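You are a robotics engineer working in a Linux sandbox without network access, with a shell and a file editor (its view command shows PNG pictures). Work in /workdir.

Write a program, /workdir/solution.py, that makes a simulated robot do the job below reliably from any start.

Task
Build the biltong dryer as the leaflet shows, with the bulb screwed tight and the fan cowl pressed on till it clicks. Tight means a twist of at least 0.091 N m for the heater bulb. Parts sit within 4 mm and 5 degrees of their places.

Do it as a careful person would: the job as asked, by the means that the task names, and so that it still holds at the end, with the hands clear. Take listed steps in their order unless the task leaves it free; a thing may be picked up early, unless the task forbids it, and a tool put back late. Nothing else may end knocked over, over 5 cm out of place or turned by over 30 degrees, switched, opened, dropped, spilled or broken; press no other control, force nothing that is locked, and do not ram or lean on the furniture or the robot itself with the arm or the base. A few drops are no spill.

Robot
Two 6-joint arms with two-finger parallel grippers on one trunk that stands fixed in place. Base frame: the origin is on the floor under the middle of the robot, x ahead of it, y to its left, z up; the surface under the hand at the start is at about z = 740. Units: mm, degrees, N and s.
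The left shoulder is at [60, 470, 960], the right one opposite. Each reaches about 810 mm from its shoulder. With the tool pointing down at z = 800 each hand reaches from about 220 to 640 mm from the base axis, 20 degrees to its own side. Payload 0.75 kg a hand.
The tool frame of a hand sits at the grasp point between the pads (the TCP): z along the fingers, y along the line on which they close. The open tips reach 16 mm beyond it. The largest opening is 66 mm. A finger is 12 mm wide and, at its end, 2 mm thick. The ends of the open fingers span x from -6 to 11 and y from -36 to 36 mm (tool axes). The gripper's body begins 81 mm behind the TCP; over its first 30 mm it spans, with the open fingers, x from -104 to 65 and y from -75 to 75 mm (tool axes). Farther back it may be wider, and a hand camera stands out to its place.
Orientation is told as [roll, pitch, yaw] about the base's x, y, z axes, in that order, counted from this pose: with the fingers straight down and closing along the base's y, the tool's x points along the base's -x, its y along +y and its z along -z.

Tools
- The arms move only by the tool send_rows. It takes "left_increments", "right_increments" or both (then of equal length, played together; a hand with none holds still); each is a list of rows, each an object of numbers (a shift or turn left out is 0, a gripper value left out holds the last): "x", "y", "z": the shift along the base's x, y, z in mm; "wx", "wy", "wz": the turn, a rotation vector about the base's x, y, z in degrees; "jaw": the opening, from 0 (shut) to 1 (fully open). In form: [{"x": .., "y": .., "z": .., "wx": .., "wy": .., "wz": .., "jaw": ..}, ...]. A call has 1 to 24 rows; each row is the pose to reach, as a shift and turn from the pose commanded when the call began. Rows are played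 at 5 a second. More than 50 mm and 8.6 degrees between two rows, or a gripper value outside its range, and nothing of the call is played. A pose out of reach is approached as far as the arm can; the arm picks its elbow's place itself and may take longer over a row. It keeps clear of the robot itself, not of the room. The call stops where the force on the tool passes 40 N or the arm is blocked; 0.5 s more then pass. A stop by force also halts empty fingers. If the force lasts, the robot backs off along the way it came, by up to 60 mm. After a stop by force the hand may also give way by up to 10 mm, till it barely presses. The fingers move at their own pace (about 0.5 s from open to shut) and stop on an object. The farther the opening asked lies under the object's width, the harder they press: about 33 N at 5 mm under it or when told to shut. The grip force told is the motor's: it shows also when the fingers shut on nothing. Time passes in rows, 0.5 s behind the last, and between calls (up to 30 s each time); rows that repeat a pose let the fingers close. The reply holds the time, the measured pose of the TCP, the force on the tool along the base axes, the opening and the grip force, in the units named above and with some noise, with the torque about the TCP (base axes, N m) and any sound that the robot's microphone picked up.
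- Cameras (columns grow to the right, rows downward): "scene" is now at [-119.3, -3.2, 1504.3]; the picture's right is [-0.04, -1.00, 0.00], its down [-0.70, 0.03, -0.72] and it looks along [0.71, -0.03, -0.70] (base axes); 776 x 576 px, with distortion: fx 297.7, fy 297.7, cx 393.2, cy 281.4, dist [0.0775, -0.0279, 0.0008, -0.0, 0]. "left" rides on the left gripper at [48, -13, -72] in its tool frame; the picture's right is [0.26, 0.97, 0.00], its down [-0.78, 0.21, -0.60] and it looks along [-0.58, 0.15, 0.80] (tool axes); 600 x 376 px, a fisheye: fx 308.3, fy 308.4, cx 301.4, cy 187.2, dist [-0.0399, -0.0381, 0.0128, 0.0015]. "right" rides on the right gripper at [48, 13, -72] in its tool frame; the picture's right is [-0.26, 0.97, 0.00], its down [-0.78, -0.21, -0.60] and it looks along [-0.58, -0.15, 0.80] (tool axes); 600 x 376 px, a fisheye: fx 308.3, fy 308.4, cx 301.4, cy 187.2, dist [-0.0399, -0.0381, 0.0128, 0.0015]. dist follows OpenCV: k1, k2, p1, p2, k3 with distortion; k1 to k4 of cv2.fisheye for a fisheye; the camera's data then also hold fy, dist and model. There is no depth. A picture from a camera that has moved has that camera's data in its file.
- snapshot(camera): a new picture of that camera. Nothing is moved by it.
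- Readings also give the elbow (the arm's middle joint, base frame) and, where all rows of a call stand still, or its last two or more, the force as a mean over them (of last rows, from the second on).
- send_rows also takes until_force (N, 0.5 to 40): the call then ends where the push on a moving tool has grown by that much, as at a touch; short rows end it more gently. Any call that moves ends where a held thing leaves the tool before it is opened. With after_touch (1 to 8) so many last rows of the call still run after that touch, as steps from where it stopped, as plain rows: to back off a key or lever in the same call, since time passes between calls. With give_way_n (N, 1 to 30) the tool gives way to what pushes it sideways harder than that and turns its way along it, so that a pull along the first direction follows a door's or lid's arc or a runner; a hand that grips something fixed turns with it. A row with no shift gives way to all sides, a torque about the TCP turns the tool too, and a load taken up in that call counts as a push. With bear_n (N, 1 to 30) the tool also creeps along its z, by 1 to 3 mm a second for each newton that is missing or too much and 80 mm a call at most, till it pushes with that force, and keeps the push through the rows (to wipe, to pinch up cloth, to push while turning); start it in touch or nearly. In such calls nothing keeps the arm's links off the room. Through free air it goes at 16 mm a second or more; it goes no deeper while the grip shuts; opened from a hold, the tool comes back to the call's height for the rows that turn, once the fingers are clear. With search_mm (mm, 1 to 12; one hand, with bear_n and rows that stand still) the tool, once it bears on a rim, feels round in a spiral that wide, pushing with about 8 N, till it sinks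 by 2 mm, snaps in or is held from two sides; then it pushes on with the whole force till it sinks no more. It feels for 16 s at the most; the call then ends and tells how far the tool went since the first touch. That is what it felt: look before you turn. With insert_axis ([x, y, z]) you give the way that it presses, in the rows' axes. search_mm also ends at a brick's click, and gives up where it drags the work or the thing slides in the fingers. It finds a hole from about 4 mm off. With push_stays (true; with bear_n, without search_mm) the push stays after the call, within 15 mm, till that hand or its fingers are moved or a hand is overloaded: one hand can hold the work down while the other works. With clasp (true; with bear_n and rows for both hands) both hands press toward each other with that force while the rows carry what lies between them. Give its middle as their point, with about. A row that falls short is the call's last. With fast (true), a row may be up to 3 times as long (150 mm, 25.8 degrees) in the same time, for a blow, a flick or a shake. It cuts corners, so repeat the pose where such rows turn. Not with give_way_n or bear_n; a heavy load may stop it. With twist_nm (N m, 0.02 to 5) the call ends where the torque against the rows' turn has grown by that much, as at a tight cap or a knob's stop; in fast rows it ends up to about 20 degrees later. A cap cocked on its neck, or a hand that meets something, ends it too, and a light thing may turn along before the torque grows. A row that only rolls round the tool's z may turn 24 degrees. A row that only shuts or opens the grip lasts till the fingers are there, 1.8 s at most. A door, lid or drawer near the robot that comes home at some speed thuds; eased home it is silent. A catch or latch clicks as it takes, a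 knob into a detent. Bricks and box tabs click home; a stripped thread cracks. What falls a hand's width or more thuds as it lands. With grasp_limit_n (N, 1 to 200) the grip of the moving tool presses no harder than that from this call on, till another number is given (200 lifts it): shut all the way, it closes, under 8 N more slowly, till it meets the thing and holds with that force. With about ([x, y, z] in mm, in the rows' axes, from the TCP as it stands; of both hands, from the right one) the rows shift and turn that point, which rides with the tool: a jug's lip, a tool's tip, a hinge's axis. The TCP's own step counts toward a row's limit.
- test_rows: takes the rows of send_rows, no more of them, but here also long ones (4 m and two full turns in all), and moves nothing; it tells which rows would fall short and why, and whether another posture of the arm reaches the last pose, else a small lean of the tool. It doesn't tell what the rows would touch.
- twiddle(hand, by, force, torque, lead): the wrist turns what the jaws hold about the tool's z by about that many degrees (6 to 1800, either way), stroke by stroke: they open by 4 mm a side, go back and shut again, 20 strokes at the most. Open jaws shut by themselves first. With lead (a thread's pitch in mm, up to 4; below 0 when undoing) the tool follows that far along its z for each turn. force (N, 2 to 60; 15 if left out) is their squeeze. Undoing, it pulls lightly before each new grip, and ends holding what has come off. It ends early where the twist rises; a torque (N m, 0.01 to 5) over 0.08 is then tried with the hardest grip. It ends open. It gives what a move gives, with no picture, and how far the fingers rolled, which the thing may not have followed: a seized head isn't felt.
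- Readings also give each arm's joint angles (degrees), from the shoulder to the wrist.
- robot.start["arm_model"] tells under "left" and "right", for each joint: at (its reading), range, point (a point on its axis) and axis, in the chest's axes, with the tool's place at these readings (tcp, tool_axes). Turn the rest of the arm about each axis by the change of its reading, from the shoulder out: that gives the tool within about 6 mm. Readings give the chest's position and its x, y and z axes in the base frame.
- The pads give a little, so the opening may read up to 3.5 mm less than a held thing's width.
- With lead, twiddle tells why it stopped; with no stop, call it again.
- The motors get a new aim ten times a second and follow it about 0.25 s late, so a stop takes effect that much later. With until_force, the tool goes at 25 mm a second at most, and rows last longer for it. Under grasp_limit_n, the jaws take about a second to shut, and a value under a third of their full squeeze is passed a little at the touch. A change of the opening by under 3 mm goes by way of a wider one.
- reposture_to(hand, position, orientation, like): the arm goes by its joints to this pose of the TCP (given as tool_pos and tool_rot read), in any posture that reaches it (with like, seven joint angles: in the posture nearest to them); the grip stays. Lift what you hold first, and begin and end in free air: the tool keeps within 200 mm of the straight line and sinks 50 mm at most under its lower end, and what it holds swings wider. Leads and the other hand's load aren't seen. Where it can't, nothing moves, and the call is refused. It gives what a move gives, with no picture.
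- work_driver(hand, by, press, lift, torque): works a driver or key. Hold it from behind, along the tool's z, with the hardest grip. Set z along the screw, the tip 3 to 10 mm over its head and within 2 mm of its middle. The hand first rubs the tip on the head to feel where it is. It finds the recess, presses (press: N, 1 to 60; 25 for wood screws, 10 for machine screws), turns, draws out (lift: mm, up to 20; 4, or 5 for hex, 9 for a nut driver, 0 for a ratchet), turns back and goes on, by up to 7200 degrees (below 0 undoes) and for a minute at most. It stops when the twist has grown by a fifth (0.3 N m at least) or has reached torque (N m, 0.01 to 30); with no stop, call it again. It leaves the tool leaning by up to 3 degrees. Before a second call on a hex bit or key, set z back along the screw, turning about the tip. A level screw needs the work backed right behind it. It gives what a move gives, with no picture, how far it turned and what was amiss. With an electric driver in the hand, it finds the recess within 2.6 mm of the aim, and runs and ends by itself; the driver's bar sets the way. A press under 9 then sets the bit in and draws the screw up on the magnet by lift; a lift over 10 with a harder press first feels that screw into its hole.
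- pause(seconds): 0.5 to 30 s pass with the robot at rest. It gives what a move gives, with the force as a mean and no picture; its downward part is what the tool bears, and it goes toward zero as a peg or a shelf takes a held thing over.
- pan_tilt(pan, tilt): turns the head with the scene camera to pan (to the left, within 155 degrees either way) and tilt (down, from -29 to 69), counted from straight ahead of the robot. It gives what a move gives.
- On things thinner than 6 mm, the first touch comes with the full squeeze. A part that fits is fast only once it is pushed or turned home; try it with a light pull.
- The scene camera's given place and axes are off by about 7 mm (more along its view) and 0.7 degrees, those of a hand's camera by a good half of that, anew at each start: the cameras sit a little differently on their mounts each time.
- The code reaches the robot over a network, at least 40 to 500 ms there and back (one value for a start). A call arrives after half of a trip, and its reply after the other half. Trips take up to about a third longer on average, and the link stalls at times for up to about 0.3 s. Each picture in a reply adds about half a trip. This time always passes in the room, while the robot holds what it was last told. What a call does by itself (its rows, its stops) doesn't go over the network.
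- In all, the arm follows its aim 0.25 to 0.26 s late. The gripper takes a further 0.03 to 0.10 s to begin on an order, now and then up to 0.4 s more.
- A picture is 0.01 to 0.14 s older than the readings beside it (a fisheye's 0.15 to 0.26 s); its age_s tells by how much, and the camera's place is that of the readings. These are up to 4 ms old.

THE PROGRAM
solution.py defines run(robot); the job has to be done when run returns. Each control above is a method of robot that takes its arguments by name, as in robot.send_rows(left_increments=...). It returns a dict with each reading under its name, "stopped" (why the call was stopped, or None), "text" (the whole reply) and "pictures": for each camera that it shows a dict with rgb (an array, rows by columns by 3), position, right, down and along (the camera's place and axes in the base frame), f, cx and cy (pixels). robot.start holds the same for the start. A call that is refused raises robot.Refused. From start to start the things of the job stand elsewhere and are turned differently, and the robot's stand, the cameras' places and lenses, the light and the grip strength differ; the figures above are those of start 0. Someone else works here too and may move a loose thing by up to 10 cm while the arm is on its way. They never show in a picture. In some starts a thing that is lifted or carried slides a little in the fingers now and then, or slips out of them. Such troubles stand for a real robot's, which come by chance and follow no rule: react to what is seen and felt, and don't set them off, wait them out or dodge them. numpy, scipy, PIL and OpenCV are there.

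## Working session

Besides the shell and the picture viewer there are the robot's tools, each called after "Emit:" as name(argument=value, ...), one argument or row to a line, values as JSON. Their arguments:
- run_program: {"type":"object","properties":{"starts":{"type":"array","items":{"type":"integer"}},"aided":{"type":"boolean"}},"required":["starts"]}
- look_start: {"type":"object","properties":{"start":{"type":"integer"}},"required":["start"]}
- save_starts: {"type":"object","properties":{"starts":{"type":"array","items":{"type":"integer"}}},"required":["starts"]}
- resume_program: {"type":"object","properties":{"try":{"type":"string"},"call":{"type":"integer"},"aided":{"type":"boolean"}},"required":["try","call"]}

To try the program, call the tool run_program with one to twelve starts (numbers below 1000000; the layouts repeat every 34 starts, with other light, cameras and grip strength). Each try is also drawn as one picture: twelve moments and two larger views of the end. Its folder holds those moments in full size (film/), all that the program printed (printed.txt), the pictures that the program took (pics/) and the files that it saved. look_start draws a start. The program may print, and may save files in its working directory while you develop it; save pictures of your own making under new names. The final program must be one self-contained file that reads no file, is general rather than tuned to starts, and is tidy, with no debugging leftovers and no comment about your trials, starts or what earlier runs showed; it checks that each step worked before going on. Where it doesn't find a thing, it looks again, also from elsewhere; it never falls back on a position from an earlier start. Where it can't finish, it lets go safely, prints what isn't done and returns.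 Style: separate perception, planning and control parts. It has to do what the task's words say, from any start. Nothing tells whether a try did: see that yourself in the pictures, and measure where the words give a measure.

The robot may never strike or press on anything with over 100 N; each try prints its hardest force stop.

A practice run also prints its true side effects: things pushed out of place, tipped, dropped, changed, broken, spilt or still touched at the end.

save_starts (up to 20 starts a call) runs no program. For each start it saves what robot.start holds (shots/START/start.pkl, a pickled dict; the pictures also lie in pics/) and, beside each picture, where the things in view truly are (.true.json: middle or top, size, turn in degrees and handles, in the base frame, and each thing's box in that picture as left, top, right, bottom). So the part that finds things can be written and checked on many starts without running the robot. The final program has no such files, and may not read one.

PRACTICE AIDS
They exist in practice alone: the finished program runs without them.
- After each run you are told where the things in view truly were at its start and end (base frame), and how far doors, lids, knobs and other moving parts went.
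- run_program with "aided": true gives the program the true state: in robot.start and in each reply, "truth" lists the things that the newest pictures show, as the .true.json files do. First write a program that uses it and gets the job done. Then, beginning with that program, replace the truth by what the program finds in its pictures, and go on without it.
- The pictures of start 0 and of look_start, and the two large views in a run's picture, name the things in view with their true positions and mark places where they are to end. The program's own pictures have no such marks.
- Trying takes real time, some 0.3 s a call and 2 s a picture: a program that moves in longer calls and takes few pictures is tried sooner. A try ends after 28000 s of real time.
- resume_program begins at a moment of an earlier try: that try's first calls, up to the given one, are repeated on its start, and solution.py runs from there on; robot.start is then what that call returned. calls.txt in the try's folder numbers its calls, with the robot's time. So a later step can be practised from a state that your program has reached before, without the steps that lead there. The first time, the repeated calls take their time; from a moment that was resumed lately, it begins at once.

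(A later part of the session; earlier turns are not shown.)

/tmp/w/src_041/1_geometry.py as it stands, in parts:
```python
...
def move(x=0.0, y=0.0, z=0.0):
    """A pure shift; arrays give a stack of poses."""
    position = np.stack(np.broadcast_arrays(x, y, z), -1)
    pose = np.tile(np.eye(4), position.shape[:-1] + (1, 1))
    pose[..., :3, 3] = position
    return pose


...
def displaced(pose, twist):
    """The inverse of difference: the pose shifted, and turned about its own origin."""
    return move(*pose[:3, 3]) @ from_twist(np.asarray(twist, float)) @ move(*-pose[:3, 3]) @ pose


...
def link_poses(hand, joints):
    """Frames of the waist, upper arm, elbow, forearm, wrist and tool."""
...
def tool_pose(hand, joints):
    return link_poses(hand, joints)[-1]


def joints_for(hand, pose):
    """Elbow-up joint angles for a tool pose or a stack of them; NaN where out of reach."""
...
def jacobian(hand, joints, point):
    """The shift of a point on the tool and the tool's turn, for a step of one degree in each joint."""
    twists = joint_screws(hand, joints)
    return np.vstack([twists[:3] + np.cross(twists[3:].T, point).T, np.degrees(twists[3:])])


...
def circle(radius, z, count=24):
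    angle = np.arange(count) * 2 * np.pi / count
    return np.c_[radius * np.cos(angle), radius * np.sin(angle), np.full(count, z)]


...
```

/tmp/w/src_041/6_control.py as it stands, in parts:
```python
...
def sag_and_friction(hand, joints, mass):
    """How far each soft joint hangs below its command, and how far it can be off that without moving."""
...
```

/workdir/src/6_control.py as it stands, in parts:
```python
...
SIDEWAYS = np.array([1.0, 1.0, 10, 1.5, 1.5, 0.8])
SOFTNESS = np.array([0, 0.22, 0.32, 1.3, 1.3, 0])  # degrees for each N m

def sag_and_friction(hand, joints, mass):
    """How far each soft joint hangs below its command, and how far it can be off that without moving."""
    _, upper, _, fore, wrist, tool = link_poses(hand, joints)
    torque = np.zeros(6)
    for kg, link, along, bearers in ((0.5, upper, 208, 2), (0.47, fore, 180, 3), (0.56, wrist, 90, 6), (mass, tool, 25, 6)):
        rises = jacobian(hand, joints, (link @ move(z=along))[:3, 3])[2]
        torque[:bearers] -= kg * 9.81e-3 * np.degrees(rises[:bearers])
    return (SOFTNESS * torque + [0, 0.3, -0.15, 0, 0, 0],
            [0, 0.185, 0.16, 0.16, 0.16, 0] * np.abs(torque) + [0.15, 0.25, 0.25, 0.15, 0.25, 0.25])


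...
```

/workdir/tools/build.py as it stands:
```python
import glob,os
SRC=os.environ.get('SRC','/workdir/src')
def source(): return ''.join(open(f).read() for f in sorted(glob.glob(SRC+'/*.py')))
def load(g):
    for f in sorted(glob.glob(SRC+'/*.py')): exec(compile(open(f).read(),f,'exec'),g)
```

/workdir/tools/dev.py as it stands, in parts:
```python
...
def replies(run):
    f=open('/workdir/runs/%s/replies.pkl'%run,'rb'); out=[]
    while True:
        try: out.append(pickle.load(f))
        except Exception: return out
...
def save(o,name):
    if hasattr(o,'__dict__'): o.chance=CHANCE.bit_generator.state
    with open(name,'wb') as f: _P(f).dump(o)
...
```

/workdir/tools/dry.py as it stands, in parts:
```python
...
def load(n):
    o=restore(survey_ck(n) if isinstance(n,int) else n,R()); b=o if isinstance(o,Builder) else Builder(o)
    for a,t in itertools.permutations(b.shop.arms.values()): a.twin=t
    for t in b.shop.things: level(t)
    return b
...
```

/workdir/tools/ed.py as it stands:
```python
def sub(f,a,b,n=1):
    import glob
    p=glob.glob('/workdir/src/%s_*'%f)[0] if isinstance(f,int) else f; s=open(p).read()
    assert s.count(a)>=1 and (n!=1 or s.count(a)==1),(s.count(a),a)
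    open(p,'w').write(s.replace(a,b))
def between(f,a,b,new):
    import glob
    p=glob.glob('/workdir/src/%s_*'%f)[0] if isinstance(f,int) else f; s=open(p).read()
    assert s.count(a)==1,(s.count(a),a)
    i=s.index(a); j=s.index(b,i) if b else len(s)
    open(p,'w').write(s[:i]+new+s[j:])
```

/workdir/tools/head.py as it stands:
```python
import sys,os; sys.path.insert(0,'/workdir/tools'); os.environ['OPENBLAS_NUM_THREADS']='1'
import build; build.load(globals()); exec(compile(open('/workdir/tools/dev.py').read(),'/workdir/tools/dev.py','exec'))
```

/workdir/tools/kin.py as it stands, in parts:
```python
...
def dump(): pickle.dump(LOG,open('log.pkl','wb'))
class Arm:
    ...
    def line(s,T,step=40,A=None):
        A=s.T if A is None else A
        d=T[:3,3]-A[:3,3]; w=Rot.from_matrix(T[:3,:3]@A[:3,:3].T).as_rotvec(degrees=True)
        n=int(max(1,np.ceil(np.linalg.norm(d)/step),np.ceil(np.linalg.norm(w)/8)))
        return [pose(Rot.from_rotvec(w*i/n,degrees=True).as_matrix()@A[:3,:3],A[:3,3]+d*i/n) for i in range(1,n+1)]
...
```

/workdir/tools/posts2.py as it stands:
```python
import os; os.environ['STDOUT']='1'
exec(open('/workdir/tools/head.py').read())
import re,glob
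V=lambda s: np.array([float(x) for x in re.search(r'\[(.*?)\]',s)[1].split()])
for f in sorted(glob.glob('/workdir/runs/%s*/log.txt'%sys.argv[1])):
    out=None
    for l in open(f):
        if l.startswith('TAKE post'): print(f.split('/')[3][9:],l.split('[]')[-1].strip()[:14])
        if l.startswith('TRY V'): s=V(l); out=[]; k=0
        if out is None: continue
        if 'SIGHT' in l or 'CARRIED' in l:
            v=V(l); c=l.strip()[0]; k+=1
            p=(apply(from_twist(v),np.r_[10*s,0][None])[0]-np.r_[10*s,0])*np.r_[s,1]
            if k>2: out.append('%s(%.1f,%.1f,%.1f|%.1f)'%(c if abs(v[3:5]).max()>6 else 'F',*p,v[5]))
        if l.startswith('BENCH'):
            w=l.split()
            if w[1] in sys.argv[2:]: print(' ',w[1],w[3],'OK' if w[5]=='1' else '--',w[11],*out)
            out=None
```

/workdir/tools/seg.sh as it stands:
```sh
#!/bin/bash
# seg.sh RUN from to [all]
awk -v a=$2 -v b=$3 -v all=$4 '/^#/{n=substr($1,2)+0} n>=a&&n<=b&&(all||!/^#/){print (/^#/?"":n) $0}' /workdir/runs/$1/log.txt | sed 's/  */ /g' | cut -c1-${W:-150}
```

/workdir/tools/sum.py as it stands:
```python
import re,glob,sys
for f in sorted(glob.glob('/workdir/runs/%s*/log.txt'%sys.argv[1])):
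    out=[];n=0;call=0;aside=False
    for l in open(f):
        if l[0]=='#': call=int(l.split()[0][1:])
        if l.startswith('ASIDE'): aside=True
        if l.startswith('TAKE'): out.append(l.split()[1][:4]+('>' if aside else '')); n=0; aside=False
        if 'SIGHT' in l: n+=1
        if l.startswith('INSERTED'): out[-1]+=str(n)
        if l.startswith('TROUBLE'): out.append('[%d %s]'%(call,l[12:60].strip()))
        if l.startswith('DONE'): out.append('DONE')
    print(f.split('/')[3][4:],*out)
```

```bash
cd /workdir; python tools/posts2.py 041 V3 V2 | grep "^  V" | sort -s -k1,1 | cut -c1-130; python -c "import mujoco" 2>&1 | tail -1; tools/seg.sh 041_start95 374 386 | cut -c1-220
```

```text
  V2 -1.0 OK 563 C(6.5,3.7,18.5|0.1) S(-1.0,-0.3,20.7|0.0) F(-3.1,-2.3,-0.3|-0.1)
  V2 -0.9 -- 564 C(3.1,6.5,18.9|0.4) S(0.2,-0.0,20.2|0.8) F(-2.2,-11.3,22.2|-0.6)
  V2 -1.0 -- 191 C(3.2,6.0,20.9|0.5) S(0.8,-1.0,21.6|0.5) F(-1.2,-11.2,22.8|-0.6)
  V2 0.2 -- 268 C(0.6,4.1,18.7|-0.3) S(-1.3,-0.7,19.7|-0.3) F(2.6,12.5,25.6|0.0)
  V2 -1.0 -- 203 C(2.4,4.4,23.5|-0.1) S(0.3,2.5,23.6|0.2) S(2.9,3.6,23.5|-0.1) S(3.0,3.8,23.6|0.0)
  V2 1.0 -- 274 C(1.5,5.1,18.0|-0.2) S(0.7,-1.1,19.3|0.0) F(7.7,10.2,24.5|0.4)
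  V2 -0.5 OK 379 C(-0.5,4.5,17.6|-0.0) S(-1.3,-1.2,18.5|-0.5) F(0.2,-3.2,1.7|-0.4)
  V2 0.5 OK 465 C(1.2,5.0,19.1|-0.1) S(0.2,-0.7,19.6|0.2) F(0.4,0.2,-0.3|-0.2)
  V2 -0.4 OK 577 C(-0.4,5.7,19.7|0.2) S(-1.3,1.0,20.7|-0.2) F(0.5,-2.4,2.0|-0.5)
  V2 -0.5 -- 151 C(6.4,1.1,15.9|0.1) S(-0.8,1.2,18.3|0.4) F(-11.2,7.2,24.0|-0.4)
  V2 -0.5 -- 206 C(6.2,2.6,16.9|0.1) S(-1.3,1.2,19.4|0.3) F(-10.7,6.5,23.9|-0.5)
  V2 -0.6 -- 491 C(6.5,0.5,17.8|0.0) S(-0.0,-0.9,18.9|-0.1) F(-18.7,4.2,23.4|-0.3)
  V2 -0.9 -- 130 C(6.9,2.3,18.5|-0.2) S(-2.3,-2.2,20.2|0.2) F(-11.1,1.8,22.5|0.4)
  V2 0.4 -- 205 C(4.5,0.8,18.4|-0.2) S(-2.0,1.1,19.4|-0.1) F(9.9,4.2,24.0|0.5)
  V2 -1.0 -- 179 C(1.3,3.4,22.8|-0.4) S(1.0,1.4,23.7|-0.5) S(0.9,1.4,23.9|-0.5) S(0.9,1.6,23.9|-0.3)
  V2 1.0 OK 276 C(2.4,4.8,19.6|0.2) S(0.5,-0.9,20.1|0.1) F(-0.9,1.7,0.5|-0.3)
  V2 -0.4 -- 419 C(0.3,5.3,16.5|-0.0) S(-0.8,-1.8,19.4|-0.5) F(7.5,-11.7,23.6|-0.6)
  V2 0.4 -- 521 C(2.6,6.6,19.6|-0.3) S(1.4,0.3,22.2|-0.4) S(2.4,1.1,23.2|-0.1) S(4.6,7.6,24.3|-0.1)
  V3 -1.0 -- 531 F(-12.3,-6.5,23.3|-0.6)
  V3 0.3 OK 619 F(1.4,0.7,2.1|0.0)
  V3 -0.9 -- 531 F(-3.2,-10.8,22.2|-0.5)
  V3 0.4 -- 624 F(-2.7,11.1,25.2|-0.5)
  V3 -1.0 -- 154 F(-4.2,-10.8,24.0|-0.6)
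  V3 0.2 -- 237 F(0.6,9.8,24.8|0.1)
  V3 -1.0 OK 173 F(-1.2,-1.3,0.9|0.0)
  V3 1.0 OK 251 F(-0.5,2.0,1.0|-0.2)
  V3 -0.5 -- 352 F(5.8,-15.3,25.3|-0.7)
  V3 0.5 -- 423 F(-2.3,13.1,24.7|-0.4)
  V3 -0.4 -- 547 F(8.1,-16.3,24.9|-0.9)
  V3 -0.5 OK 122 F(-2.4,3.0,1.3|-0.3)
  V3 -0.5 OK 190 F(-0.2,2.7,-1.0|-0.2)
  V3 -0.6 -- 469 F(-16.1,4.1,23.8|-0.3)
  V3 0.8 -- 536 F(14.9,1.0,23.9|0.1)
  V3 -0.9 OK 100 F(-2.4,-0.2,-0.3|0.2)
  V3 0.4 -- 170 F(9.6,0.3,23.4|0.3)
  V3 -1.0 OK 143 F(-1.5,-0.0,0.3|0.1)
  V3 1.0 OK 236 F(0.0,2.0,0.4|-0.3)
  V3 -0.4 -- 400 F(5.2,-12.3,23.0|-0.5)
  V3 0.4 -- 477 F(-1.6,11.2,23.7|-0.4)
  V3 -0.9 -- 649 F(-4.0,-14.3,23.7|-1.0)
374TRY V0 [ 1. -1.]
376 find_in_hand post:0.66(180) (-0.1 0.5 1.5 0.3 1.5 -0.1)
376 find_in_hand post:0.68(182) (-2.5 0.5 -1.6 0.3 1.4 -0.1)
376 find_in_hand post:0.53(175) (-4.2 0.4 -3 0.2 2.1 0)
376 find_in_hand post:0.49(163) (-1.8 0.4 -0.3 0.3 1.7 0)
376 find_in_hand post:0.48(147) (-0.8 0.4 0.6 0.3 1.4 -0.1)
376 find_in_hand post:0.50(145) (-2 0.3 -0.4 0.3 1.8 0)
376 find_in_hand post:0.44(137) (-0.8 0.3 0.6 0.3 1.7 0)
376 find_in_hand post:0.42(132) (-1 0.3 0.7 0.3 1.5 0)
376 relate post:0.65(182)/0.84(295) base:0.80(16)/0.94(131) (1.6 0.7 0.5 0.1 0.1 0) (0.1 0.5 1.4 0.4 1.2 0)
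376 SIGHT [ 1.5 1.9 43.8 -0.8 -0.6 -0.6]
378 settled [-1. -1.1 -1.3 -0.4 -0.1 0.1]
380 find_in_hand post:0.59(178) (0.1 0.2 -0.2 0.3 0 0)
380 find_in_hand post:0.60(177) (-3.3 0.8 -2.2 0.2 -0.1 0)
380 find_in_hand post:0.45(166) (-4.1 1.3 -0.2 -0.1 1.2 0.1)
380 find_in_hand post:0.36(170) (-4.5 1.5 4 -0.4 1.8 0.2)
380 find_in_hand post:0.29(164) (-5.9 1.4 5.1 -0.7 1.1 0.5)
380 find_in_hand post:0.24(155) (-5.1 1.3 4.5 -0.4 -3.2 0.5)
380 find_in_hand post:0.03(139) (-0.9 0 0.7 0 -1.5 0.1)
380 find_in_hand post:0.14(128) (2.4 0.1 1.8 0.1 -0.9 0)
380 relate post:0.59(176)/0.70(260) base:0.85(22)/0.93(132) (2.4 -0.3 0.3 0 0.1 -0.1) (0.1 0.2 0 0.1 0.1 -0.2)
380 SIGHT [-3.1 6.5 34.8 11.8 11.5 0.5]
381 CARRIED [ 0.8 -4.7 22. 11.3 12. -0. ] dq [0.1 0.1 0.1 0.1 0.1 0.3]
383 find_in_hand post:0.63(177) (0.2 0.1 -0.2 0.1 -0.8 0.2)
383 find_in_hand post:0.62(183) (-3.3 0.7 -2.2 0 -0.9 0.2)
383 find_in_hand post:0.45(173) (-2.3 1.1 2.4 -0.3 0.1 0.2)
383 find_in_hand post:0.46(167) (-3.2 1.7 3.6 -0.5 0.2 0.2)
383 find_in_hand post:0.33(163) (-5.3 1.9 5.3 -0.6 0.3 0.2)
383 find_in_hand post:0.09(148) (-2 1.3 2.3 -0.8 -0.2 0.4)
383 find_in_hand post:0.09(135) (1.7 -0.3 -1.6 0 -0.7 0)
383 find_in_hand post:0.10(127) (1.8 0.2 1.6 0.1 0.9 0)
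383 relate post:0.59(175)/0.90(192) base:0.87(27)/0.93(127) (1.9 0.2 -0.1 0.1 0 0) (0.1 0 -0.1 0.1 -1.1 0.3)
383 SIGHT [-0.8 -0.4 24.6 12.4 12.2 -0.6]
385 CARRIED [ 4.8 12.1 24.2 2.5 -0.9 -0.2] dq [-0. -1.4 -1. 0.3 -0.2 0.1]
385BENCH V0 out -0.4 ok 0 sights 3 calls 11 at 374 
386TRY V1 [ 1. -1.]
```

```bash
cd /workdir; cat > tools/fric.py <<'E'
import os; os.environ['STDOUT']='1'
exec(open('/workdir/tools/head.py').read())
import glob
def rd(rep,h):
    p=move(*rep[h+'_tool_pos']); p[:3,:3]=Rotation.from_euler('xyz',rep[h+'_tool_rot'],degrees=True).as_matrix(); return joints_for(h,p@FINGERS_DOWN)
def calls(run):
    f=open('/workdir/runs/%s/replies.pkl'%run,'rb'); cmd={}; last=None; n=-1
    while True:
        try: name,kw,rep=pickle.load(f)
        except Exception: return
        n+=1
        if name=='reposture_to':
            p=move(*kw['position']); p[:3,:3]=Rotation.from_euler('xyz',kw['orientation'],degrees=True).as_matrix(); cmd[kw['hand']]=p@FINGERS_DOWN
        if name=='send_rows':
            h='left' if 'left_increments' in kw else 'right'
            if h in cmd:
                P=np.array([displaced(cmd[h],[r.get(k,0) for k in ROW_KEYS]) for r in kw[h+'_increments']]); cmd[h]=P[-1]
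                if not rep['stopped']: yield dict(n=n,h=h,Q=joints_for(h,P),q0=rd(last,h),q=rd(rep,h),gap=rep[h+'_finger_gap'],grip=rep[h+'_grasp_force'],dt=rep['clock']-last['clock'])
        if rep.get('stopped'): cmd={}
        if 'left_tool_pos' in rep: last=rep
if __name__=='__main__':
    D={}
    for r in sorted(glob.glob('/workdir/runs/041_*')): D[r[-8:]]=list(calls(r.split('/')[-1]))
    pickle.dump(D,open('/tmp/w/fric.pkl','wb'))
E
python tools/fric.py; cat > /tmp/w/g.py <<'E'
import os; os.environ['STDOUT']='1'
exec(open('/workdir/tools/head.py').read())
D=pickle.load(open('/tmp/w/fric.pkl','rb'))
for r,C in D.items():
  for h in HANDS:
    E=[];L=[]
    for c in C:
        if c['h']==h and len(c['Q'])>=7 and c['grip']<5 and abs(c['Q'][-2]-c['Q'][-3]).max()<.01:
            s,f=sag_and_friction(h,c['q'],0); E.append(c['q']-c['Q'][-1]-s); L.append((c['Q'][-2]-c['Q'][-1])/f)
    E,L=np.array(E),np.array(L); o=''
    for j in (1,2,4):
        a,b=E[L[:,j]>.9,j],E[L[:,j]<-.9,j]; o+=' | j%d +%5.2f±%.2f -%5.2f±%.2f'%(j,a.mean(),a.std(),b.mean(),b.std())
    print(r,h[0],len(E),o)
E
python /tmp/w/g.py
```

```text
start102 l 50  | j1 +-0.07±0.16 - 0.11±0.16 | j2 +-0.03±0.19 --0.28±0.32 | j4 +-0.04±0.23 --0.07±0.16
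start102 r 15  | j1 + 0.08±0.13 --0.07±0.14 | j2 +-0.17±0.18 --0.50±0.10 | j4 + 0.20±0.12 - 0.06±0.17
start103 l 38  | j1 + 0.10±0.17 --0.05±0.22 | j2 +-0.07±0.24 --0.55±0.25 | j4 + 0.07±0.21 - 0.08±0.20
start103 r 16  | j1 + 0.11±0.17 - 0.08±0.12 | j2 +-0.07±0.14 --0.65±0.36 | j4 + 0.32±0.14 --0.07±0.15
start104 l 72  | j1 + 0.04±0.15 - 0.00±0.09 | j2 +-0.02±0.11 --0.53±0.18 | j4 + 0.11±0.19 --0.02±0.17
start104 r 57  | j1 + 0.04±0.23 --0.05±0.26 | j2 +-0.02±0.12 --0.38±0.21 | j4 + 0.10±0.13 --0.08±0.13
start105 l 60  | j1 + 0.00±0.23 - 0.06±0.14 | j2 +-0.09±0.21 --0.49±0.26 | j4 + 0.13±0.15 --0.01±0.17
start105 r 74  | j1 +-0.03±0.21 - 0.06±0.19 | j2 + 0.03±0.19 --0.49±0.30 | j4 + 0.10±0.21 --0.01±0.20
start106 l 27  | j1 +-0.02±0.16 - 0.05±0.22 | j2 + 0.05±0.30 --0.47±0.22 | j4 + 0.16±0.21 --0.16±0.20
start106 r 41  | j1 + 0.05±0.13 --0.05±0.12 | j2 +-0.09±0.13 --0.40±0.15 | j4 + 0.15±0.14 - 0.01±0.15
start107 l 79  | j1 + 0.08±0.22 --0.08±0.12 | j2 +-0.00±0.16 --0.52±0.29 | j4 + 0.07±0.20 --0.06±0.17
start107 r 52  | j1 +-0.04±0.22 - 0.14±0.14 | j2 +-0.11±0.12 --0.40±0.27 | j4 + 0.13±0.13 --0.09±0.19
start108 l 45  | j1 + 0.00±0.45 --0.03±0.12 | j2 +-0.01±0.12 --0.49±0.30 | j4 + 0.17±0.29 - 0.05±0.38
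start108 r 54  | j1 + 0.03±0.16 - 0.09±0.12 | j2 +-0.10±0.11 --0.53±0.29 | j4 + 0.09±0.16 --0.05±0.21
_start68 l 29  | j1 +-0.08±0.12 - 0.14±0.09 | j2 +-0.10±0.08 --0.42±0.17 | j4 + 0.10±0.14 --0.06±0.12
_start68 r 17  | j1 + 0.10±0.16 --0.05±0.13 | j2 +-0.07±0.15 --0.46±0.22 | j4 + 0.09±0.07 --0.02±0.11
_start73 l 29  | j1 + 0.15±0.14 --0.05±0.07 | j2 +-0.06±0.15 --0.50±0.20 | j4 + 0.06±0.14 --0.01±0.18
_start73 r 16  | j1 +-0.01±0.12 - 0.08±0.11 | j2 +-0.03±0.11 --0.45±0.17 | j4 + 0.15±0.12 --0.17±0.23
_start74 l 26  | j1 +-0.11±0.16 --0.10±0.14 | j2 +-0.08±0.16 --0.38±0.37 | j4 + 0.08±0.16 --0.04±0.25
_start74 r 17  | j1 +-0.09±0.21 - 0.01±0.09 | j2 + 0.07±0.14 --0.42±0.20 | j4 + 0.06±0.21 --0.18±0.14
_start91 l 28  | j1 +-0.10±0.11 - 0.04±0.12 | j2 +-0.02±0.18 --0.43±0.19 | j4 + 0.04±0.14 --0.04±0.15
_start91 r 24  | j1 + 0.05±0.25 - 0.12±0.08 | j2 +-0.10±0.17 --0.59±0.29 | j4 + 0.16±0.14 - 0.04±0.12
_start95 l 26  | j1 +-0.03±0.20 - 0.15±0.13 | j2 +-0.11±0.18 --0.43±0.22 | j4 + 0.10±0.19 - 0.02±0.15
_start95 r 17  | j1 +-0.02±0.14 - 0.09±0.05 | j2 + 0.01±0.09 --0.47±0.23 | j4 + 0.06±0.23 --0.19±0.15
```

```bash
cd /workdir; cat > /tmp/w/g.py <<'E'
import os; os.environ['STDOUT']='1'
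exec(open('/workdir/tools/head.py').read())
D=pickle.load(open('/tmp/w/fric.pkl','rb'))
R=[]
for k,(r,C) in enumerate(D.items()):
    for c in C:
        Q=c['Q']
        if len(Q)>=3 and c['grip']<5 and abs(Q[-2]-Q[-3]).max()<.01:
            s,f=sag_and_friction(c['h'],c['q'],0); T=(s-[0,.3,-.15,0,0,0])/np.maximum(SOFTNESS,1e-9)
            v=Q[-6]-Q[-7] if len(Q)>7 else np.zeros(6)
            R.append((c['q']-Q[-2],(Q[-2]-Q[-1])/f,T,v,c['q']-c['q0'],c['q']-Q[-1]-s,np.full(6,len(Q)),c['q']))
R=np.array(R); print(R.shape)
im=np.full((900,1500,3),255,np.uint8)
for a,j in enumerate((1,2,4)):
    y,L,T,v,d,e,n,q=R[:,:,j].T
    for sg in (1,-1):
        for nm,m in (('settle',n==3),('slow',(n>7)&(abs(v)<.6)),('mid',(n>7)&(abs(v)>=.6)&(abs(v)<1.5)),('fast',(n>7)&(abs(v)>=1.5))):
            m=m&(L*sg>.9)
            if m.sum()>5:
                A=np.c_[np.ones(m.sum()),T[m]]; co=np.linalg.lstsq(A,y[m],rcond=None)[0]
                print(j,sg,nm,m.sum(),'T %.1f±%.1f'%(T[m].mean(),T[m].std()),'e %.2f±%.2f'%(e[m].mean(),e[m].std()),co.round(3),'res %.2f'%(y[m]-A@co).std())
    for i in range(len(y)):
        if abs(L[i])>.9:
            col=(0,0,255) if L[i]>0 else (255,0,0)
            cv2.circle(im,(int(a*500+20+460*(T[i]-T.min())/np.ptp(T)),int(225-100*e[i])),1,col,-1)
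            cv2.circle(im,(int(a*500+250+60*v[i]),int(675-100*e[i])),1,col,-1)
    for yy in (225,675): cv2.line(im,(0,yy),(1500,yy),(0,0,0))
cv2.imwrite('/workdir/view/a.png',cv2.resize(im,None,fx=.7,fy=.7,interpolation=cv2.INTER_AREA))
E
python /tmp/w/g.py
```

```text
(1016, 8, 6)
1 1 slow 111 T 4.7±1.1 e 0.02±0.25 [-0.4   0.14] res 0.23
1 1 mid 220 T 4.7±1.0 e -0.01±0.20 [-0.38  0.13] res 0.18
1 1 fast 157 T 5.0±0.7 e 0.03±0.21 [-0.26  0.1 ] res 0.20
1 -1 slow 118 T 4.1±1.3 e -0.02±0.18 [0.56 0.4 ] res 0.18
1 -1 mid 205 T 2.3±1.1 e 0.04±0.15 [0.58 0.41] res 0.14
1 -1 fast 89 T 2.0±0.8 e 0.07±0.17 [0.72 0.36] res 0.16
2 1 settle 87 T 2.2±0.3 e -0.13±0.21 [-0.52  0.15] res 0.21
2 1 slow 168 T 2.1±0.4 e 0.00±0.19 [-0.34  0.13] res 0.19
2 1 mid 155 T 2.4±0.2 e -0.06±0.15 [-0.28  0.09] res 0.15
2 1 fast 121 T 2.4±0.2 e -0.09±0.15 [-0.21  0.04] res 0.15
2 -1 settle 8 T 1.5±0.3 e -0.13±0.18 [0.47 0.14] res 0.15
2 -1 slow 181 T 2.2±0.4 e -0.45±0.22 [0.17 0.25] res 0.20
2 -1 mid 165 T 2.4±0.1 e -0.47±0.27 [0.25 0.23] res 0.27
2 -1 fast 91 T 2.4±0.1 e -0.50±0.32 [0.46 0.12] res 0.32
4 1 settle 48 T 0.1±0.1 e 0.05±0.20 [-0.14  0.42] res 0.18
4 1 slow 228 T -0.0±0.1 e 0.11±0.20 [-0.17  0.31] res 0.16
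4 1 mid 136 T -0.0±0.1 e 0.10±0.18 [-0.18  0.34] res 0.17
4 1 fast 48 T 0.0±0.0 e 0.10±0.15 [-0.15  0.8 ] res 0.15
4 -1 settle 36 T -0.0±0.1 e 0.02±0.19 [0.28 0.75] res 0.17
4 -1 slow 244 T 0.0±0.1 e -0.04±0.21 [0.23 0.48] res 0.19
4 -1 mid 168 T 0.0±0.1 e -0.04±0.20 [0.23 0.43] res 0.18
4 -1 fast 77 T 0.1±0.1 e -0.03±0.15 [0.27 0.76] res 0.14
```

```bash
cd /workdir; sed -i "s#runs/041_\*#runs/04[01]_*#; s#D\[r\[-8:\]\]#D[r[-12:]]#" tools/fric.py; python tools/fric.py; cat > /tmp/w/g.py <<'E'
import os; os.environ['STDOUT']='1'
exec(open('/workdir/tools/head.py').read())
from scipy.optimize import least_squares
D=pickle.load(open('/tmp/w/fric.pkl','rb'))
def parts(h,q):
    _,u,_,f,w,t=link_poses(h,q); o=[]
    for link,al,b in ((u,208,2),(f,180,3),(w,90,6),(t,25,6)):
        r=-9.81e-3*np.degrees(jacobian(h,q,(link@move(z=al))[:3,3])[2]); r[b:]=0; o.append(r)
    return o
R=[]
for k,(r,C) in enumerate(D.items()):
    for c in C:
        Q=c['Q']; m=0
        if len(Q)>7 and abs(Q[-2]-Q[-3]).max()<.01:
            if c['grip']>5:
                z0,z1=tool_pose(c['h'],c['q0'])[:3,3],tool_pose(c['h'],c['q'])[:3,3]
                if not(z1[2]-z0[2]>20 or norm(z1-z0)>120) or 43<c['gap']<46.5: continue
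                m=.1 if 18<c['gap']<21 else .24 if 48<c['gap']<51 else .03
            elif c['gap']<3 or 44<c['gap']<46: continue
            s,f=sag_and_friction(c['h'],c['q'],m); p=parts(c['h'],c['q'])
            R.append((c['q']-Q[-2],(Q[-2]-Q[-1])/f,*p[:3],p[3]*m,c['q']-Q[-1]-s,np.full(6,m),c['q'],np.full(6,2*k+(c['h']=='left'))))
R=np.array(R); print(R.shape); np.save('/tmp/w/R.npy',R)
for j in range(6):
    X=R[abs(R[:,1,j])>.9,:,j]; y,L,a,b,c,d,e,m,q,k=X.T; sg=np.sign(L); T=.5*a+.47*b+.56*c+d
    A=np.c_[np.ones(len(y)),T,-sg,-sg*abs(T)]
    co=least_squares(lambda p:A@p-y,np.zeros(4),loss='soft_l1',f_scale=.2).x; res=y-A@co
    print(j,len(y),'old rms %.2f'%np.sqrt((e**2).mean()),'off,soft,c,mu',co.round(3).tolist(),'res %.2f'%res.std(),[ '%.2f:%.2f/%.2f'%(mm,res[(m==mm)&(sg>0)].mean(),res[(m==mm)&(sg<0)].mean()) for mm in (0,.03,.1,.24)])
    A=np.c_[np.ones(len(y)),a,b,c,d,-sg,-sg*abs(T)]
    co=np.linalg.lstsq(A,y,rcond=1e-6)[0]; res=y-A@co
    per=np.array([[res[k==i].mean(),(res*sg)[k==i].mean()] for i in np.unique(k)])
    print('    ',co.round(3).tolist(),'res %.2f'%res.std(),'per-start sd',per.std(0))
    fr=np.linspace(.005,3,6000); sp=np.array([abs((res*np.exp(2j*np.pi*f*q)).mean())*2 for f in fr]); print('     periodic',1/fr[sp.argmax()],sp.max().round(3))
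E
python /tmp/w/g.py
```

```text
(2588, 10, 6)
0 2181 old rms 0.11 off,soft,c,mu [0.002, 0.986, 0.139, 0.0] res 0.11 ['0.00:0.00/0.00', '0.03:0.00/-0.00', '0.10:-0.01/0.02', '0.24:0.02/-0.02']
     [0.002, 0.0, 0.0, 0.0, 0.0, 0.139, 0.0] res 0.11 per-start sd [0.02 0.02]
     periodic 1.1115362416586143 0.016
1 2509 old rms 0.18 off,soft,c,mu [0.155, 0.252, 0.451, 0.14] res 0.17 ['0.00:-0.01/-0.01', '0.03:0.05/-0.01', '0.10:0.05/0.01', '0.24:-0.03/-0.03']
     [0.087, 0.06, 0.152, 0.147, 0.295, 0.441, 0.14] res 0.17 per-start sd [0.04 0.06]
     periodic 1.8258683451222923 0.029
2 2478 old rms 0.42 off,soft,c,mu [-0.056, 0.173, 0.194, 0.095] res 0.22 ['0.00:0.00/-0.01', '0.03:0.04/-0.01', '0.10:-0.00/0.02', '0.24:-0.01/-0.09']
     [-0.014, 0.0, 0.021, 0.116, 0.219, 0.212, 0.085] res 0.22 per-start sd [0.05 0.04]
     periodic 2.5226285966590623 0.027
3 2498 old rms 0.20 off,soft,c,mu [-0.019, 0.84, 0.118, 0.196] res 0.19 ['0.00:-0.00/0.00', '0.03:0.02/0.01', '0.10:-0.00/0.07', '0.24:0.07/-0.03']
     [-0.016, -0.0, 0.0, 0.495, 0.321, 0.123, 0.173] res 0.19 per-start sd [0.04 0.04]
     periodic 0.5237963227734399 0.027
4 2557 old rms 0.22 off,soft,c,mu [0.017, 0.461, 0.196, 0.256] res 0.17 ['0.00:0.01/0.00', '0.03:-0.03/0.01', '0.10:-0.02/-0.04', '0.24:0.04/-0.06']
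     [0.017, -0.0, -0.0, 0.266, 0.238, 0.198, 0.251] res 0.17 per-start sd [0.03 0.03]
     periodic 0.6172560043297438 0.023
5 2511 old rms 0.24 off,soft,c,mu [0.003, -0.06, 0.202, 0.0] res 0.24 ['0.00:0.01/0.00', '0.03:-0.03/-0.01', '0.10:-0.11/0.02', '0.24:0.07/-0.13']
     [-0.001, 0.0, 0.0, 0.0, 0.0, 0.208, 0.0] res 0.24 per-start sd [0.05 0.04]
     periodic 1.423584661640575 0.041
```

```bash
cd /workdir; sed -i "s#dt=rep#W=np.r_[rep[h+'_ft_force'],rep[h+'_ft_torque']],dt=rep#" tools/fric.py; python tools/fric.py; cat > /tmp/w/g2.py <<'E'
import os; os.environ['STDOUT']='1'
exec(open('/workdir/tools/head.py').read())
from scipy.optimize import least_squares
D=pickle.load(open('/tmp/w/fric.pkl','rb'))
def parts(h,q):
    _,u,_,f,w,t=link_poses(h,q); o=[]
    for P,b in ((u@move(z=208),2),(f@move(z=180),3),(w@move(z=0),6),(t@move(z=25),6),(w@move(z=100),6),(t@move(100,0,-HAND_LENGTH),6)):
        r=-9.81e-3*np.degrees(jacobian(h,q,P[:3,3])[2]); r[b:]=0; o.append(r)
    o[4]=o[4]-o[2]; o[5]=o[5]-o[2]
    return o
R=[];S=[]
for k,(r,C) in enumerate(D.items()):
    for c in C:
        Q=c['Q']; m=0; p=parts(c['h'],c['q'])
        J=jacobian(c['h'],c['q'],tool_pose(c['h'],c['q'])[:3,3]); tau=np.degrees(J[:3].T@c['W'][:3])/1000+J[3:].T@c['W'][3:]
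        S.append((c['q']-Q[-1],tau,*p))
        if len(Q)>7 and abs(Q[-2]-Q[-3]).max()<.01:
            if c['grip']>5:
                z0,z1=tool_pose(c['h'],c['q0'])[:3,3],tool_pose(c['h'],c['q'])[:3,3]
                if not(z1[2]-z0[2]>20 or norm(z1-z0)>120) or 43<c['gap']<46.5: continue
                m=2 if 18<c['gap']<21 else 3 if 48<c['gap']<51 else 1
            elif c['gap']<3 or 44<c['gap']<46: continue
            s,f=sag_and_friction(c['h'],c['q'],[0,.03,.1,.24][m])
            R.append((c['q']-Q[-2],(Q[-2]-Q[-1])/f,*p,np.full(6,m)))
R=np.array(R); S=np.array(S); np.save('/tmp/w/R.npy',R)
for j in range(6):
    d,tau,*p=S[:,:,j].T; A=np.c_[d,np.ones(len(d)),np.array(p)[[0,1,2,4,5]].T]; co=np.linalg.lstsq(A,tau,rcond=1e-6)[0]
    print(j,'soft %.3f'%(1/co[0]),co[1:].round(2),'res %.2f of %.2f'%((tau-A@co).std(),tau.std()))
y,L,a,b,c,d,cz,cx,m=R.transpose(1,0,2); ok=abs(L)>.9; sg=np.sign(L); m=m.astype(int)
def f(p):
    T=p[0]*a+.47*b+p[1]*c+p[2]*cz+p[3]*cx+np.array([0,p[4],p[5],.24])[m]*d
    return np.where(ok,p[6:12]*T-sg*(p[12:18]+p[18:24]*abs(T))+p[24]*np.eye(6)[1]+p[25]*np.eye(6)[2]-y,0)
p=least_squares(lambda p:f(p).ravel(),np.r_[.5,.56,.5,0,.03,.1,[.25]*6,[.2]*6,[.1]*6,0,0],loss='soft_l1',f_scale=.2).x
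np.set_printoptions(precision=3); print(p[:6],p[6:12],p[12:18],p[18:24],p[24:],f(p).std(0),sep='\n')
E
python /tmp/w/g2.py
```

```text
0 soft 0.817 [0.05 0.   0.   0.   0.   0.  ] res 0.79 of 0.80
1 soft 0.963 [ 0.   -0.3  -0.15  0.05  0.56  0.16] res 1.39 of 1.51
2 soft 0.212 [ 0.3  -0.   -0.26 -0.44 -0.04  0.12] res 2.13 of 2.69
3 soft 2.586 [-0.01  0.    0.    0.    0.29  0.02] res 0.33 of 0.37
4 soft 0.940 [ 0.09 -0.    0.    0.    0.25  0.22] res 1.57 of 1.60
5 soft 9.369 [ 0.  0.  0.  0. -0.  0.] res 0.06 of 0.07
[ 0.647  0.638  0.755 -0.044  0.043  0.122]
[ 3.373  0.22   0.145  0.588  0.324 -0.893]
[0.139 0.462 0.213 0.118 0.195 0.197]
[-1.812  0.122  0.078  0.125  0.178  2.116]
[ 0.175 -0.028]
[0.104 0.166 0.213 0.182 0.172 0.232]
```

```bash
cd /workdir; python - <<'E'
s=open('/tmp/w/g2.py').read(); s=s[:s.index('for j in range(6):\n    d,tau')]
s+='''
np.save('/tmp/w/S.npy',S)
im=np.full((500,1500,3),255,np.uint8)
for j,(sx,sy) in enumerate(((300,100),(30,22),(50,40),(80,120),(80,120))):
    d,tau=S[:,0,j],S[:,1,j]
    for a,b in zip(d,tau):
        if abs(a*sx)<150: cv2.circle(im,(int(j*300+150+a*sx),int(250-b*sy)),0,(0,0,0),-1)
    cv2.line(im,(j*300+150,250),(j*300+150+sx//2,250),(0,0,255),2); cv2.line(im,(j*300+150,250),(j*300+150,250-sy),(0,0,255),2)
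cv2.imwrite('/workdir/view/a.png',im)
'''
exec(s)
E
```

```text
(no output)
```

View /workdir/view/a.png

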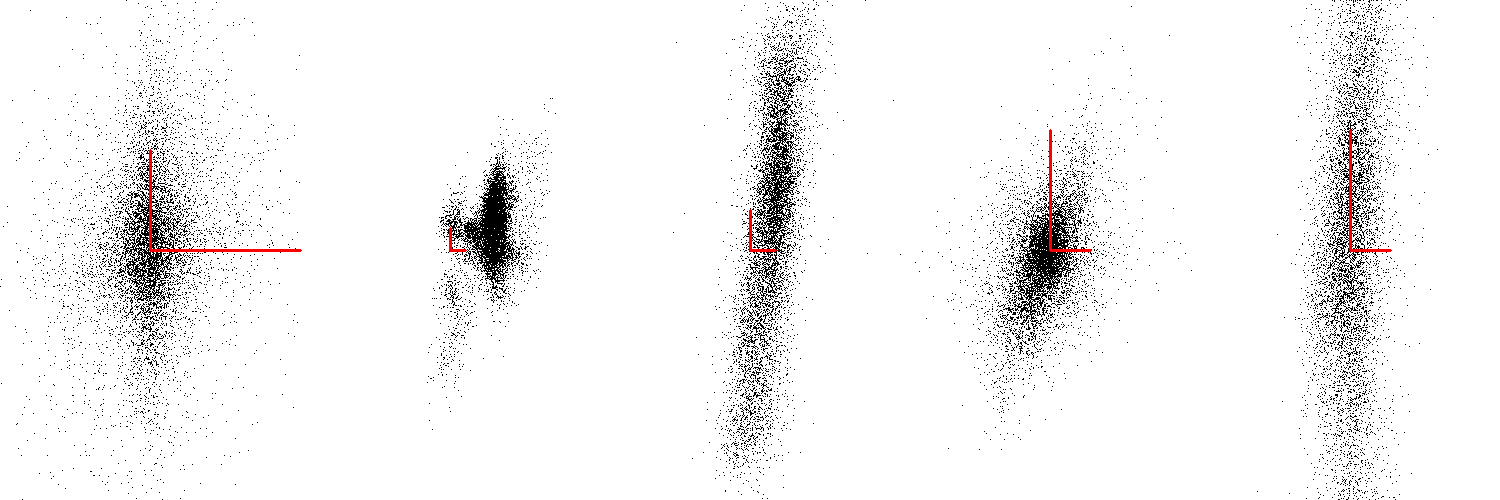

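```bash
cd /workdir; cat > /tmp/w/g3.py <<'E'
import numpy as np
from scipy.optimize import least_squares
np.set_printoptions(precision=3,suppress=True,linewidth=160)
R=np.load('/tmp/w/R.npy')[:,:,1:5]
y,L,a,b,c,d,cz,cx,m=R.transpose(1,0,2); ok=abs(L)>.9; sg=np.sign(L); m=m.astype(int); print(np.bincount(m[:,0]))
def f(p):
    T=p[0]*a+.47*b+p[1]*c+p[2]*cz+p[3]*cx; Tl=np.array([0,p[4],p[5],.24])[m]*d
    return np.where(ok,p[6:10]*T+p[10:14]*Tl-sg*(p[14:18]+p[18:22]*abs(T+Tl))+p[22:26]-y,0)
r=least_squares(lambda p:np.r_[f(p).ravel(),(p[2]-.75)*10,(p[1]-.64)*10],np.r_[.5,.56,.5,0,.03,.1,[.25]*8,[.2]*4,[.1]*4,0,0,0,0],loss='soft_l1',f_scale=.2); p=r.x
sd=np.sqrt(np.diag(np.linalg.inv(r.jac.T@r.jac)))*.18
for s in (slice(0,6),slice(6,10),slice(10,14),slice(14,18),slice(18,22),slice(22,26)): print(p[s],sd[s])
print(f(p).std(0))
E
python /tmp/w/g3.py; grep -B6 "heard: snap" runs/040_start95/log.txt runs/03[789]*/log.txt | grep '#' | sed -E 's/cpu[0-9.]+ t[0-9.]+//; s/log.txt//' | cut -c6-110 | tail -14; grep -n "^def sag" -A12 /tmp/w/src_0*/6* | grep -c .; ls /tmp/w | head -50 | tr '\n' ' '
```

```text
[2028  299  242   19]
[ 0.651  0.643  0.749 -0.036  0.04   0.114] [0.12  0.018 0.018 0.011 0.011 0.017]
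[0.218 0.137 0.59  0.341] [0.012 0.012 0.03  0.031]
[0.248 0.208 0.506 0.137] [0.039 0.049 0.176 0.168]
[0.461 0.224 0.119 0.197] [0.026 0.029 0.006 0.006]
[0.121 0.074 0.118 0.166] [0.008 0.011 0.03  0.032]
[ 0.179 -0.011 -0.018  0.014] [0.033 0.031 0.004 0.005]
[0.166 0.212 0.182 0.172]
040_start95/-#903 send l 8  [354.6, 89.1, 1004.3] F [-0.1, 1.2, -1.6] gap 44.6   
040_start95/-#904 send l 3  [354.5, 88.5, 1004.5] F [2.9, -4.0, 2.0] gap 44.6   
040_start95/-#905 send l 3  [355.0, 88.7, 1003.8] F [1.6, -0.8, -0.5] gap 44.6   
040_start95/-#906 send l 9  [354.9, 88.1, 993.7] F [0.4, -0.7, -1.6] gap 44.6   
040_start95/:#907 send l 6  [354.2, 89.3, 992.3] F [-3.5, 5.2, -1.8] gap 44.6   ['heard: snap']
037_start37/-#717 send l 3  [374.8, 80.1, 1010.1] F [-9.3, 11.3, -7.7] gap 44.7   
037_start37/-#718 send l 3  [374.3, 79.6, 1008.8] F [-5.0, 6.5, -5.2] gap 44.7   
037_start37/-#719 send l 3  [374.6, 79.5, 1006.4] F [5.4, -5.5, 1.0] gap 44.7   
037_start37/-#720 send l 7  [374.4, 79.0, 998.4] F [7.7, -7.5, 3.3] gap 44.7   
037_start37/-#721 send l 6  [374.0, 80.3, 998.1] F [-4.4, 5.0, -2.0] gap 44.7   
037_start37/:#722 send l 6  [374.3, 80.2, 996.9] F [8.8, -9.6, 12.4] gap 44.7   ['heard: snap']
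55
D.pkl R.npy S.npy a.png b.png b.py c.py ck36.pkl ck8.pkl d d1.txt d2.txt dry1.txt dry2.txt dump34.txt dump35.txt dump37.txt dump38.txt dump42.txt dump43.txt dump44.txt e.py e1.py e2.py e3.py e4.py f.py f1.txt f2.txt fric.pkl g.py g2.py g3.py log.txt mem.txt p257.png p261.png p269.png p290.png p293.png p303.png p306.png p309.png p312.png p315.png p320.png p326.png p329.png p336.png p342.png 
```

```bash
cd /workdir; cat > /tmp/w/e.py <<'E'
exec(open('/workdir/tools/ed.py').read())
sub(6,'[0, 0.22, 0.32, 1.3, 1.3, 0]','[0, 0.22, 0.15, 0.58, 0.33, 0]')
sub(6,'(0.5, upper, 208, 2), (0.47, fore, 180, 3), (0.56, wrist, 90, 6)','(0.65, upper, 208, 2), (0.47, fore, 180, 3), (0.64, wrist, 117, 6)')
sub(6,'[0, 0.3, -0.15, 0, 0, 0]','[0, 0.18, -0.04, 0, 0, 0]')
sub(6,'[0, 0.185, 0.16, 0.16, 0.16, 0] * np.abs(torque) + [0.15, 0.25, 0.25, 0.15, 0.25, 0.25]','[0, 0.12, 0.075, 0.12, 0.17, 0] * np.abs(torque) + [0.14, 0.46, 0.22, 0.12, 0.2, 0.2]')
E
python /tmp/w/e.py; python tools/sum.py 041_start10[4-8]; python tools/sum.py 041_start91; grep -E "INJECT|REFOUND|TRUTH" runs/041_start10[45]/log.txt | cut -d: -f2 | cut -c1-100
```

```text
start104 cowl> [47 cowl slipped out of the fingers] [72 right hand has no place to look from] [72 right hand has no place to look from] [72 right hand has no place to look from] [72 right hand has no place to look from] [72 right hand has no place to look from] [72 right hand has no place to look from] dish> [91 dish slipped out of the fingers] [117 right hand has no place to look from] [117 right hand has no place to look from] [117 right hand has no place to look from] rod> [136 rod slipped out of the fingers] base base bulb [199 bulb slipped out of the fingers] dish [216 dish isn't where it was] dish [291 dish doesn't go in]19 dish [327 dish slipped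 out of the fingers] dish4 post> [380 post slipped out of the fingers] shie [406 shield slipped out of the fingers] shie2 rod> fan> [469 fan slipped out of the fingers] fan> cowl> lid> [524 left arm was stopped: injected] lid> DONE
start105 cowl> [44 cowl slipped out of the fingers] base bulb [94 left arm was stopped: injected]3 rod> [123 right arm was stopped: injected] dish [144 dish slipped out of the fingers] dish [166 dish slipped out of the fingers] dish4 dish [216 dish isn't where it was] dish [315 dish doesn't go in]19 shie [357 shield slipped out of the fingers] shie [410 shield doesn't go in]8 post> [435 post slipped out of the fingers] [455 left hand has no place to look from] [459 left hand has no place to look from] [459 left hand has no place to look from] [459 left hand has no place to look from] rod> [485 rod slipped out of the fingers] rod> [500 rod isn't where it was] rod> fan> [572 fan slipped out of the fingers] fan> cowl>
start106 dish> base post [87 post slipped out of the fingers] [105 left hand has no place to look from] [105 left hand has no place to look from] [105 left hand has no place to look from] [105 left hand has no place to look from] [105 left hand has no place to look from] [105 left hand has no place to look from] post [152 post slipped out of the fingers] post [178 post slipped out of the fingers] post [266 post doesn't go in] [268 right arm doesn't reach the place] [269 right arm doesn't reach the place] [273 right arm was stopped: stopped in row 9 (right h] [278 right arm was stopped: stopped in row 13 (right] [283 right arm was stopped: stopped in row 9 (right h] post [283 nd is still full] [288 right arm was stopped: stopped in row 9 (right h] [293 right arm was stopped: stopped in row 10 (right] [298 right arm was stopped: stopped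 in row 8 (right h] post [298 nd is still full] [303 right arm was stopped: stopped in row 9 (right h] [308 right arm was stopped: stopped in row 9 (right h] [313 right arm was stopped: stopped in row 10 (right] post [313 nd is still full] [318 right arm was stopped: stopped in row 10 (right] [323 right arm was stopped: stopped in row 10 (right] [328 right arm was stopped: stopped in row 10 (right] post [328 nd is still full] [333 right arm was stopped: stopped in row 10 (right] [338 right arm was stopped: stopped in row 10 (right] [343 right arm was stopped: stopped in row 9 (right h] post [343 nd is still full] [348 right arm was stopped: stopped in row 9 (right h] [353 right arm was stopped: stopped in row 9 (right h] [358 right arm was stopped: stopped in row 9 (right h] post [358 nd is still full]
start107 rod> rod> base base post [122 right arm was stopped: injected] [169 post doesn't go in]14 post [201 left arm was stopped: injected]3 post [237 post slipped out of the fingers] [264 left hand has no place to look from] [264 left hand has no place to look from] post3 post [326 post slipped out of the fingers] post3 mesh [401 mesh panel slipped out of the fingers] [423 right hand has no place to look from] [423 right hand has no place to look from] [423 right hand has no place to look from] [423 right hand has no place to look from] [423 right hand has no place to look from] [423 right hand has no place to look from] [467 mesh panel is nowhere to be seen] [483 right hand has no place to look from] [483 right hand has no place to look from] [483 right hand has no place to look from] [483 right hand has no place to look from] [483 right hand has no place to look from] [483 right hand has no place to look from] mesh [505 st isn't seen in its socket] [515 st isn't seen in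 its socket] [526 st isn't seen in its socket]
start108 cowl> base post [79 post slipped out of the fingers] post [117 post slipped out of the fingers] post [165 right arm was stopped: injected]5 post [202 post slipped out of the fingers] [221 left hand has no place to look from] post13 post [328 dryer isn't where it was] [343 post can't be made out in the hand] [350 post can't be made out in the hand] post [355 nd is still full] [363 post didn't stay where it was put] post> [371 post isn't where it was] [385 post can't be taken anywhere] [385 post can't be taken anywhere] [385 post can't be taken anywhere] [385 post can't be taken anywhere] [385 post can't be taken anywhere] [385 post can't be taken anywhere]
start91 base post [272 post doesn't go in] [327 post doesn't go in] [386 post doesn't go in] [397 post didn't stay where it was put] post [402 post isn't where it was] [444 post stand is nowhere to be seen]
INJECT cowl [579.  503.2 977.2] yaw 32.0 lean 10.6 [0.73 0.91]
REFOUND cowl [537.7 628.  753. ] yaw 51.7 lean 0.6 [0.7  0.96]
  TRUTH None
INJECT dish [421.8 475.5 876.9] yaw 10.0 lean 2.9 [0.69 0.73]
REFOUND dish [319.6 655.4 763.9] yaw -124.4 lean 5.8 [0.56 0.91]
  TRUTH [335.0, 664.0, 749.0] yaw -126.0 tilt 0
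INJECT rod [275.4 182.9 778. ] yaw 46.7 lean 0.5 [0.89 0.97]
REFOUND rod [366.7 275.5 743.3] yaw 59.6 lean 0.0 [0.87 0.97]
  TRUTH [365.0, 271.0, 745.0] yaw 58.0 tilt 3
INJECT bulb [389.6 118.4 844.3] yaw 11.1 lean 2.4 [0.79 0.91]
REFOUND bulb [388.5 122.  805.4] yaw -1.0 lean 1.8 [0.7  0.77]
  TRUTH [636.0, -185.0, 773.0] yaw -109.0 tilt 0
REFOUND dish [328.4 668.  749.9] yaw -124.9 lean 3.2 [0.76 0.83]
  TRUTH [335.0, 664.0, 749.0] yaw -126.0 tilt 0
INJECT dish [ 374.8 -310.5  779.9] yaw 22.8 lean 2.9 [0.67 0.78]
REFOUND dish [ 394.3 -260.2  749. ] yaw 21.9 lean 2.3 [0.72 0.78]
  TRUTH [382.0, -265.0, 749.0] yaw -159.0 tilt 0
INJECT post [ 552.1 -221.   894.4] yaw 0.3 lean 1.4 []
REFOUND post stand [ 544.6 -133.1  756. ] yaw 91.1 lean 0.0 [0.7  0.59]
  TRUTH None
REFOUND post [ 487.5 -273.9  833.7] yaw 88.7 lean 0.5 [0.76 0.59]
  TRUTH [475.0, -280.0, 835.0] yaw -91.0 tilt 0
INJECT shield [ 643.3 -173.5  813.5] yaw 0.2 lean 1.2 [0.56 0.91]
REFOUND shield [ 654.8 -165.6  771.4] yaw 1.1 lean 2.8 [0.7  0.76]
  TRUTH [645.0, -176.0, 773.0] yaw -108.0 tilt 0
INJECT fan [450.2 -88.4 782.4] yaw 24.3 lean 0.6 [0.5  0.78]
REFOUND fan [426.7 -99.6 752.2] yaw 14.0 lean 3.9 [0.62 0.8 ]
  TRUTH None
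INJECT lid [330.5 440.1 785.1] yaw 90.1 lean 0.2 [0.78 0.89]
INJECT cowl [318.2 149.4 795.6] yaw -40.5 lean 0.7 [0.69 0.91]
REFOUND cowl [417.3 246.5 774.6] yaw 32.4 lean 7.0 [0.82 0.77]
  TRUTH None
INJECT bulb [391.9  69.2 843. ] yaw -7.6 lean 0.4 [0.81 0.95]
INJECT rod [ 488.1 -500.1  776.9] yaw 14.5 lean 1.9 [0.72 0.94]
INJECT dish [452.1  67.1 805.1] yaw -7.7 lean 0.8 [0.42 0.65]
REFOUND dish [451.7  66.4 781.9] yaw -7.4 lean 14.8 [0.7  0.76]
  TRUTH [447.0, 66.0, 779.0] yaw -7.0 tilt 3
INJECT dish [405.5 -95.3 893. ] yaw 46.9 lean 13.8 [0.73 0.74]
REFOUND dish [452.7  67.3 779.8] yaw 172.8 lean 4.0 [0.7  0.61]
  TRUTH [447.0, 66.0, 779.0] yaw -7.0 tilt 3
REFOUND dish [ 340.1 -114.9  750.5] yaw -142.2 lean 5.7 [0.36 0.8 ]
  TRUTH [337.0, -117.0, 749.0] yaw 35.0 tilt 0
INJECT shield [ 567.8 -387.9  814.8] yaw -28.8 lean 0.7 [0.79 0.94]
REFOUND shield [ 568.4 -388.9  772.2] yaw -0.1 lean 1.6 [0.77 0.98]
  TRUTH [565.0, -389.0, 773.0] yaw -81.0 tilt 0
INJECT post [ 590.5 -291.2  892.1] yaw -2.4 lean 1.4 []
REFOUND post stand [ 589.3 -203.3  756.1] yaw 88.2 lean 0.0 [0.7 0.5]
  TRUTH None
REFOUND post [327.3 -84.6 831.4] yaw 99.5 lean 0.7 [0.42 0.55]
  TRUTH [325.0, -83.0, 835.0] yaw -74.0 tilt 0
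INJECT rod [ 540.6 -250.3  964.8] yaw 79.3 lean 4.5 [0.82 0.95]
REFOUND rod [373.5  73.5 926.2] yaw 82.6 lean 0.1 [0.7  0.49]
  TRUTH [501.0, -147.0, 761.0] yaw 89.0 tilt 10
REFOUND rod [ 532.3 -272.   744. ] yaw 85.4 lean 2.3 [0.41 0.78]
  TRUTH [532.0, -271.0, 745.0] yaw -95.0 tilt 39
INJECT fan [ 441.7 -351.1  782.2] yaw 42.1 lean 0.8 [0.66 0.77]
REFOUND fan [ 490.6 -407.9  752.8] yaw 1.6 lean 1.3 [0.54 0.79]
  TRUTH None
```

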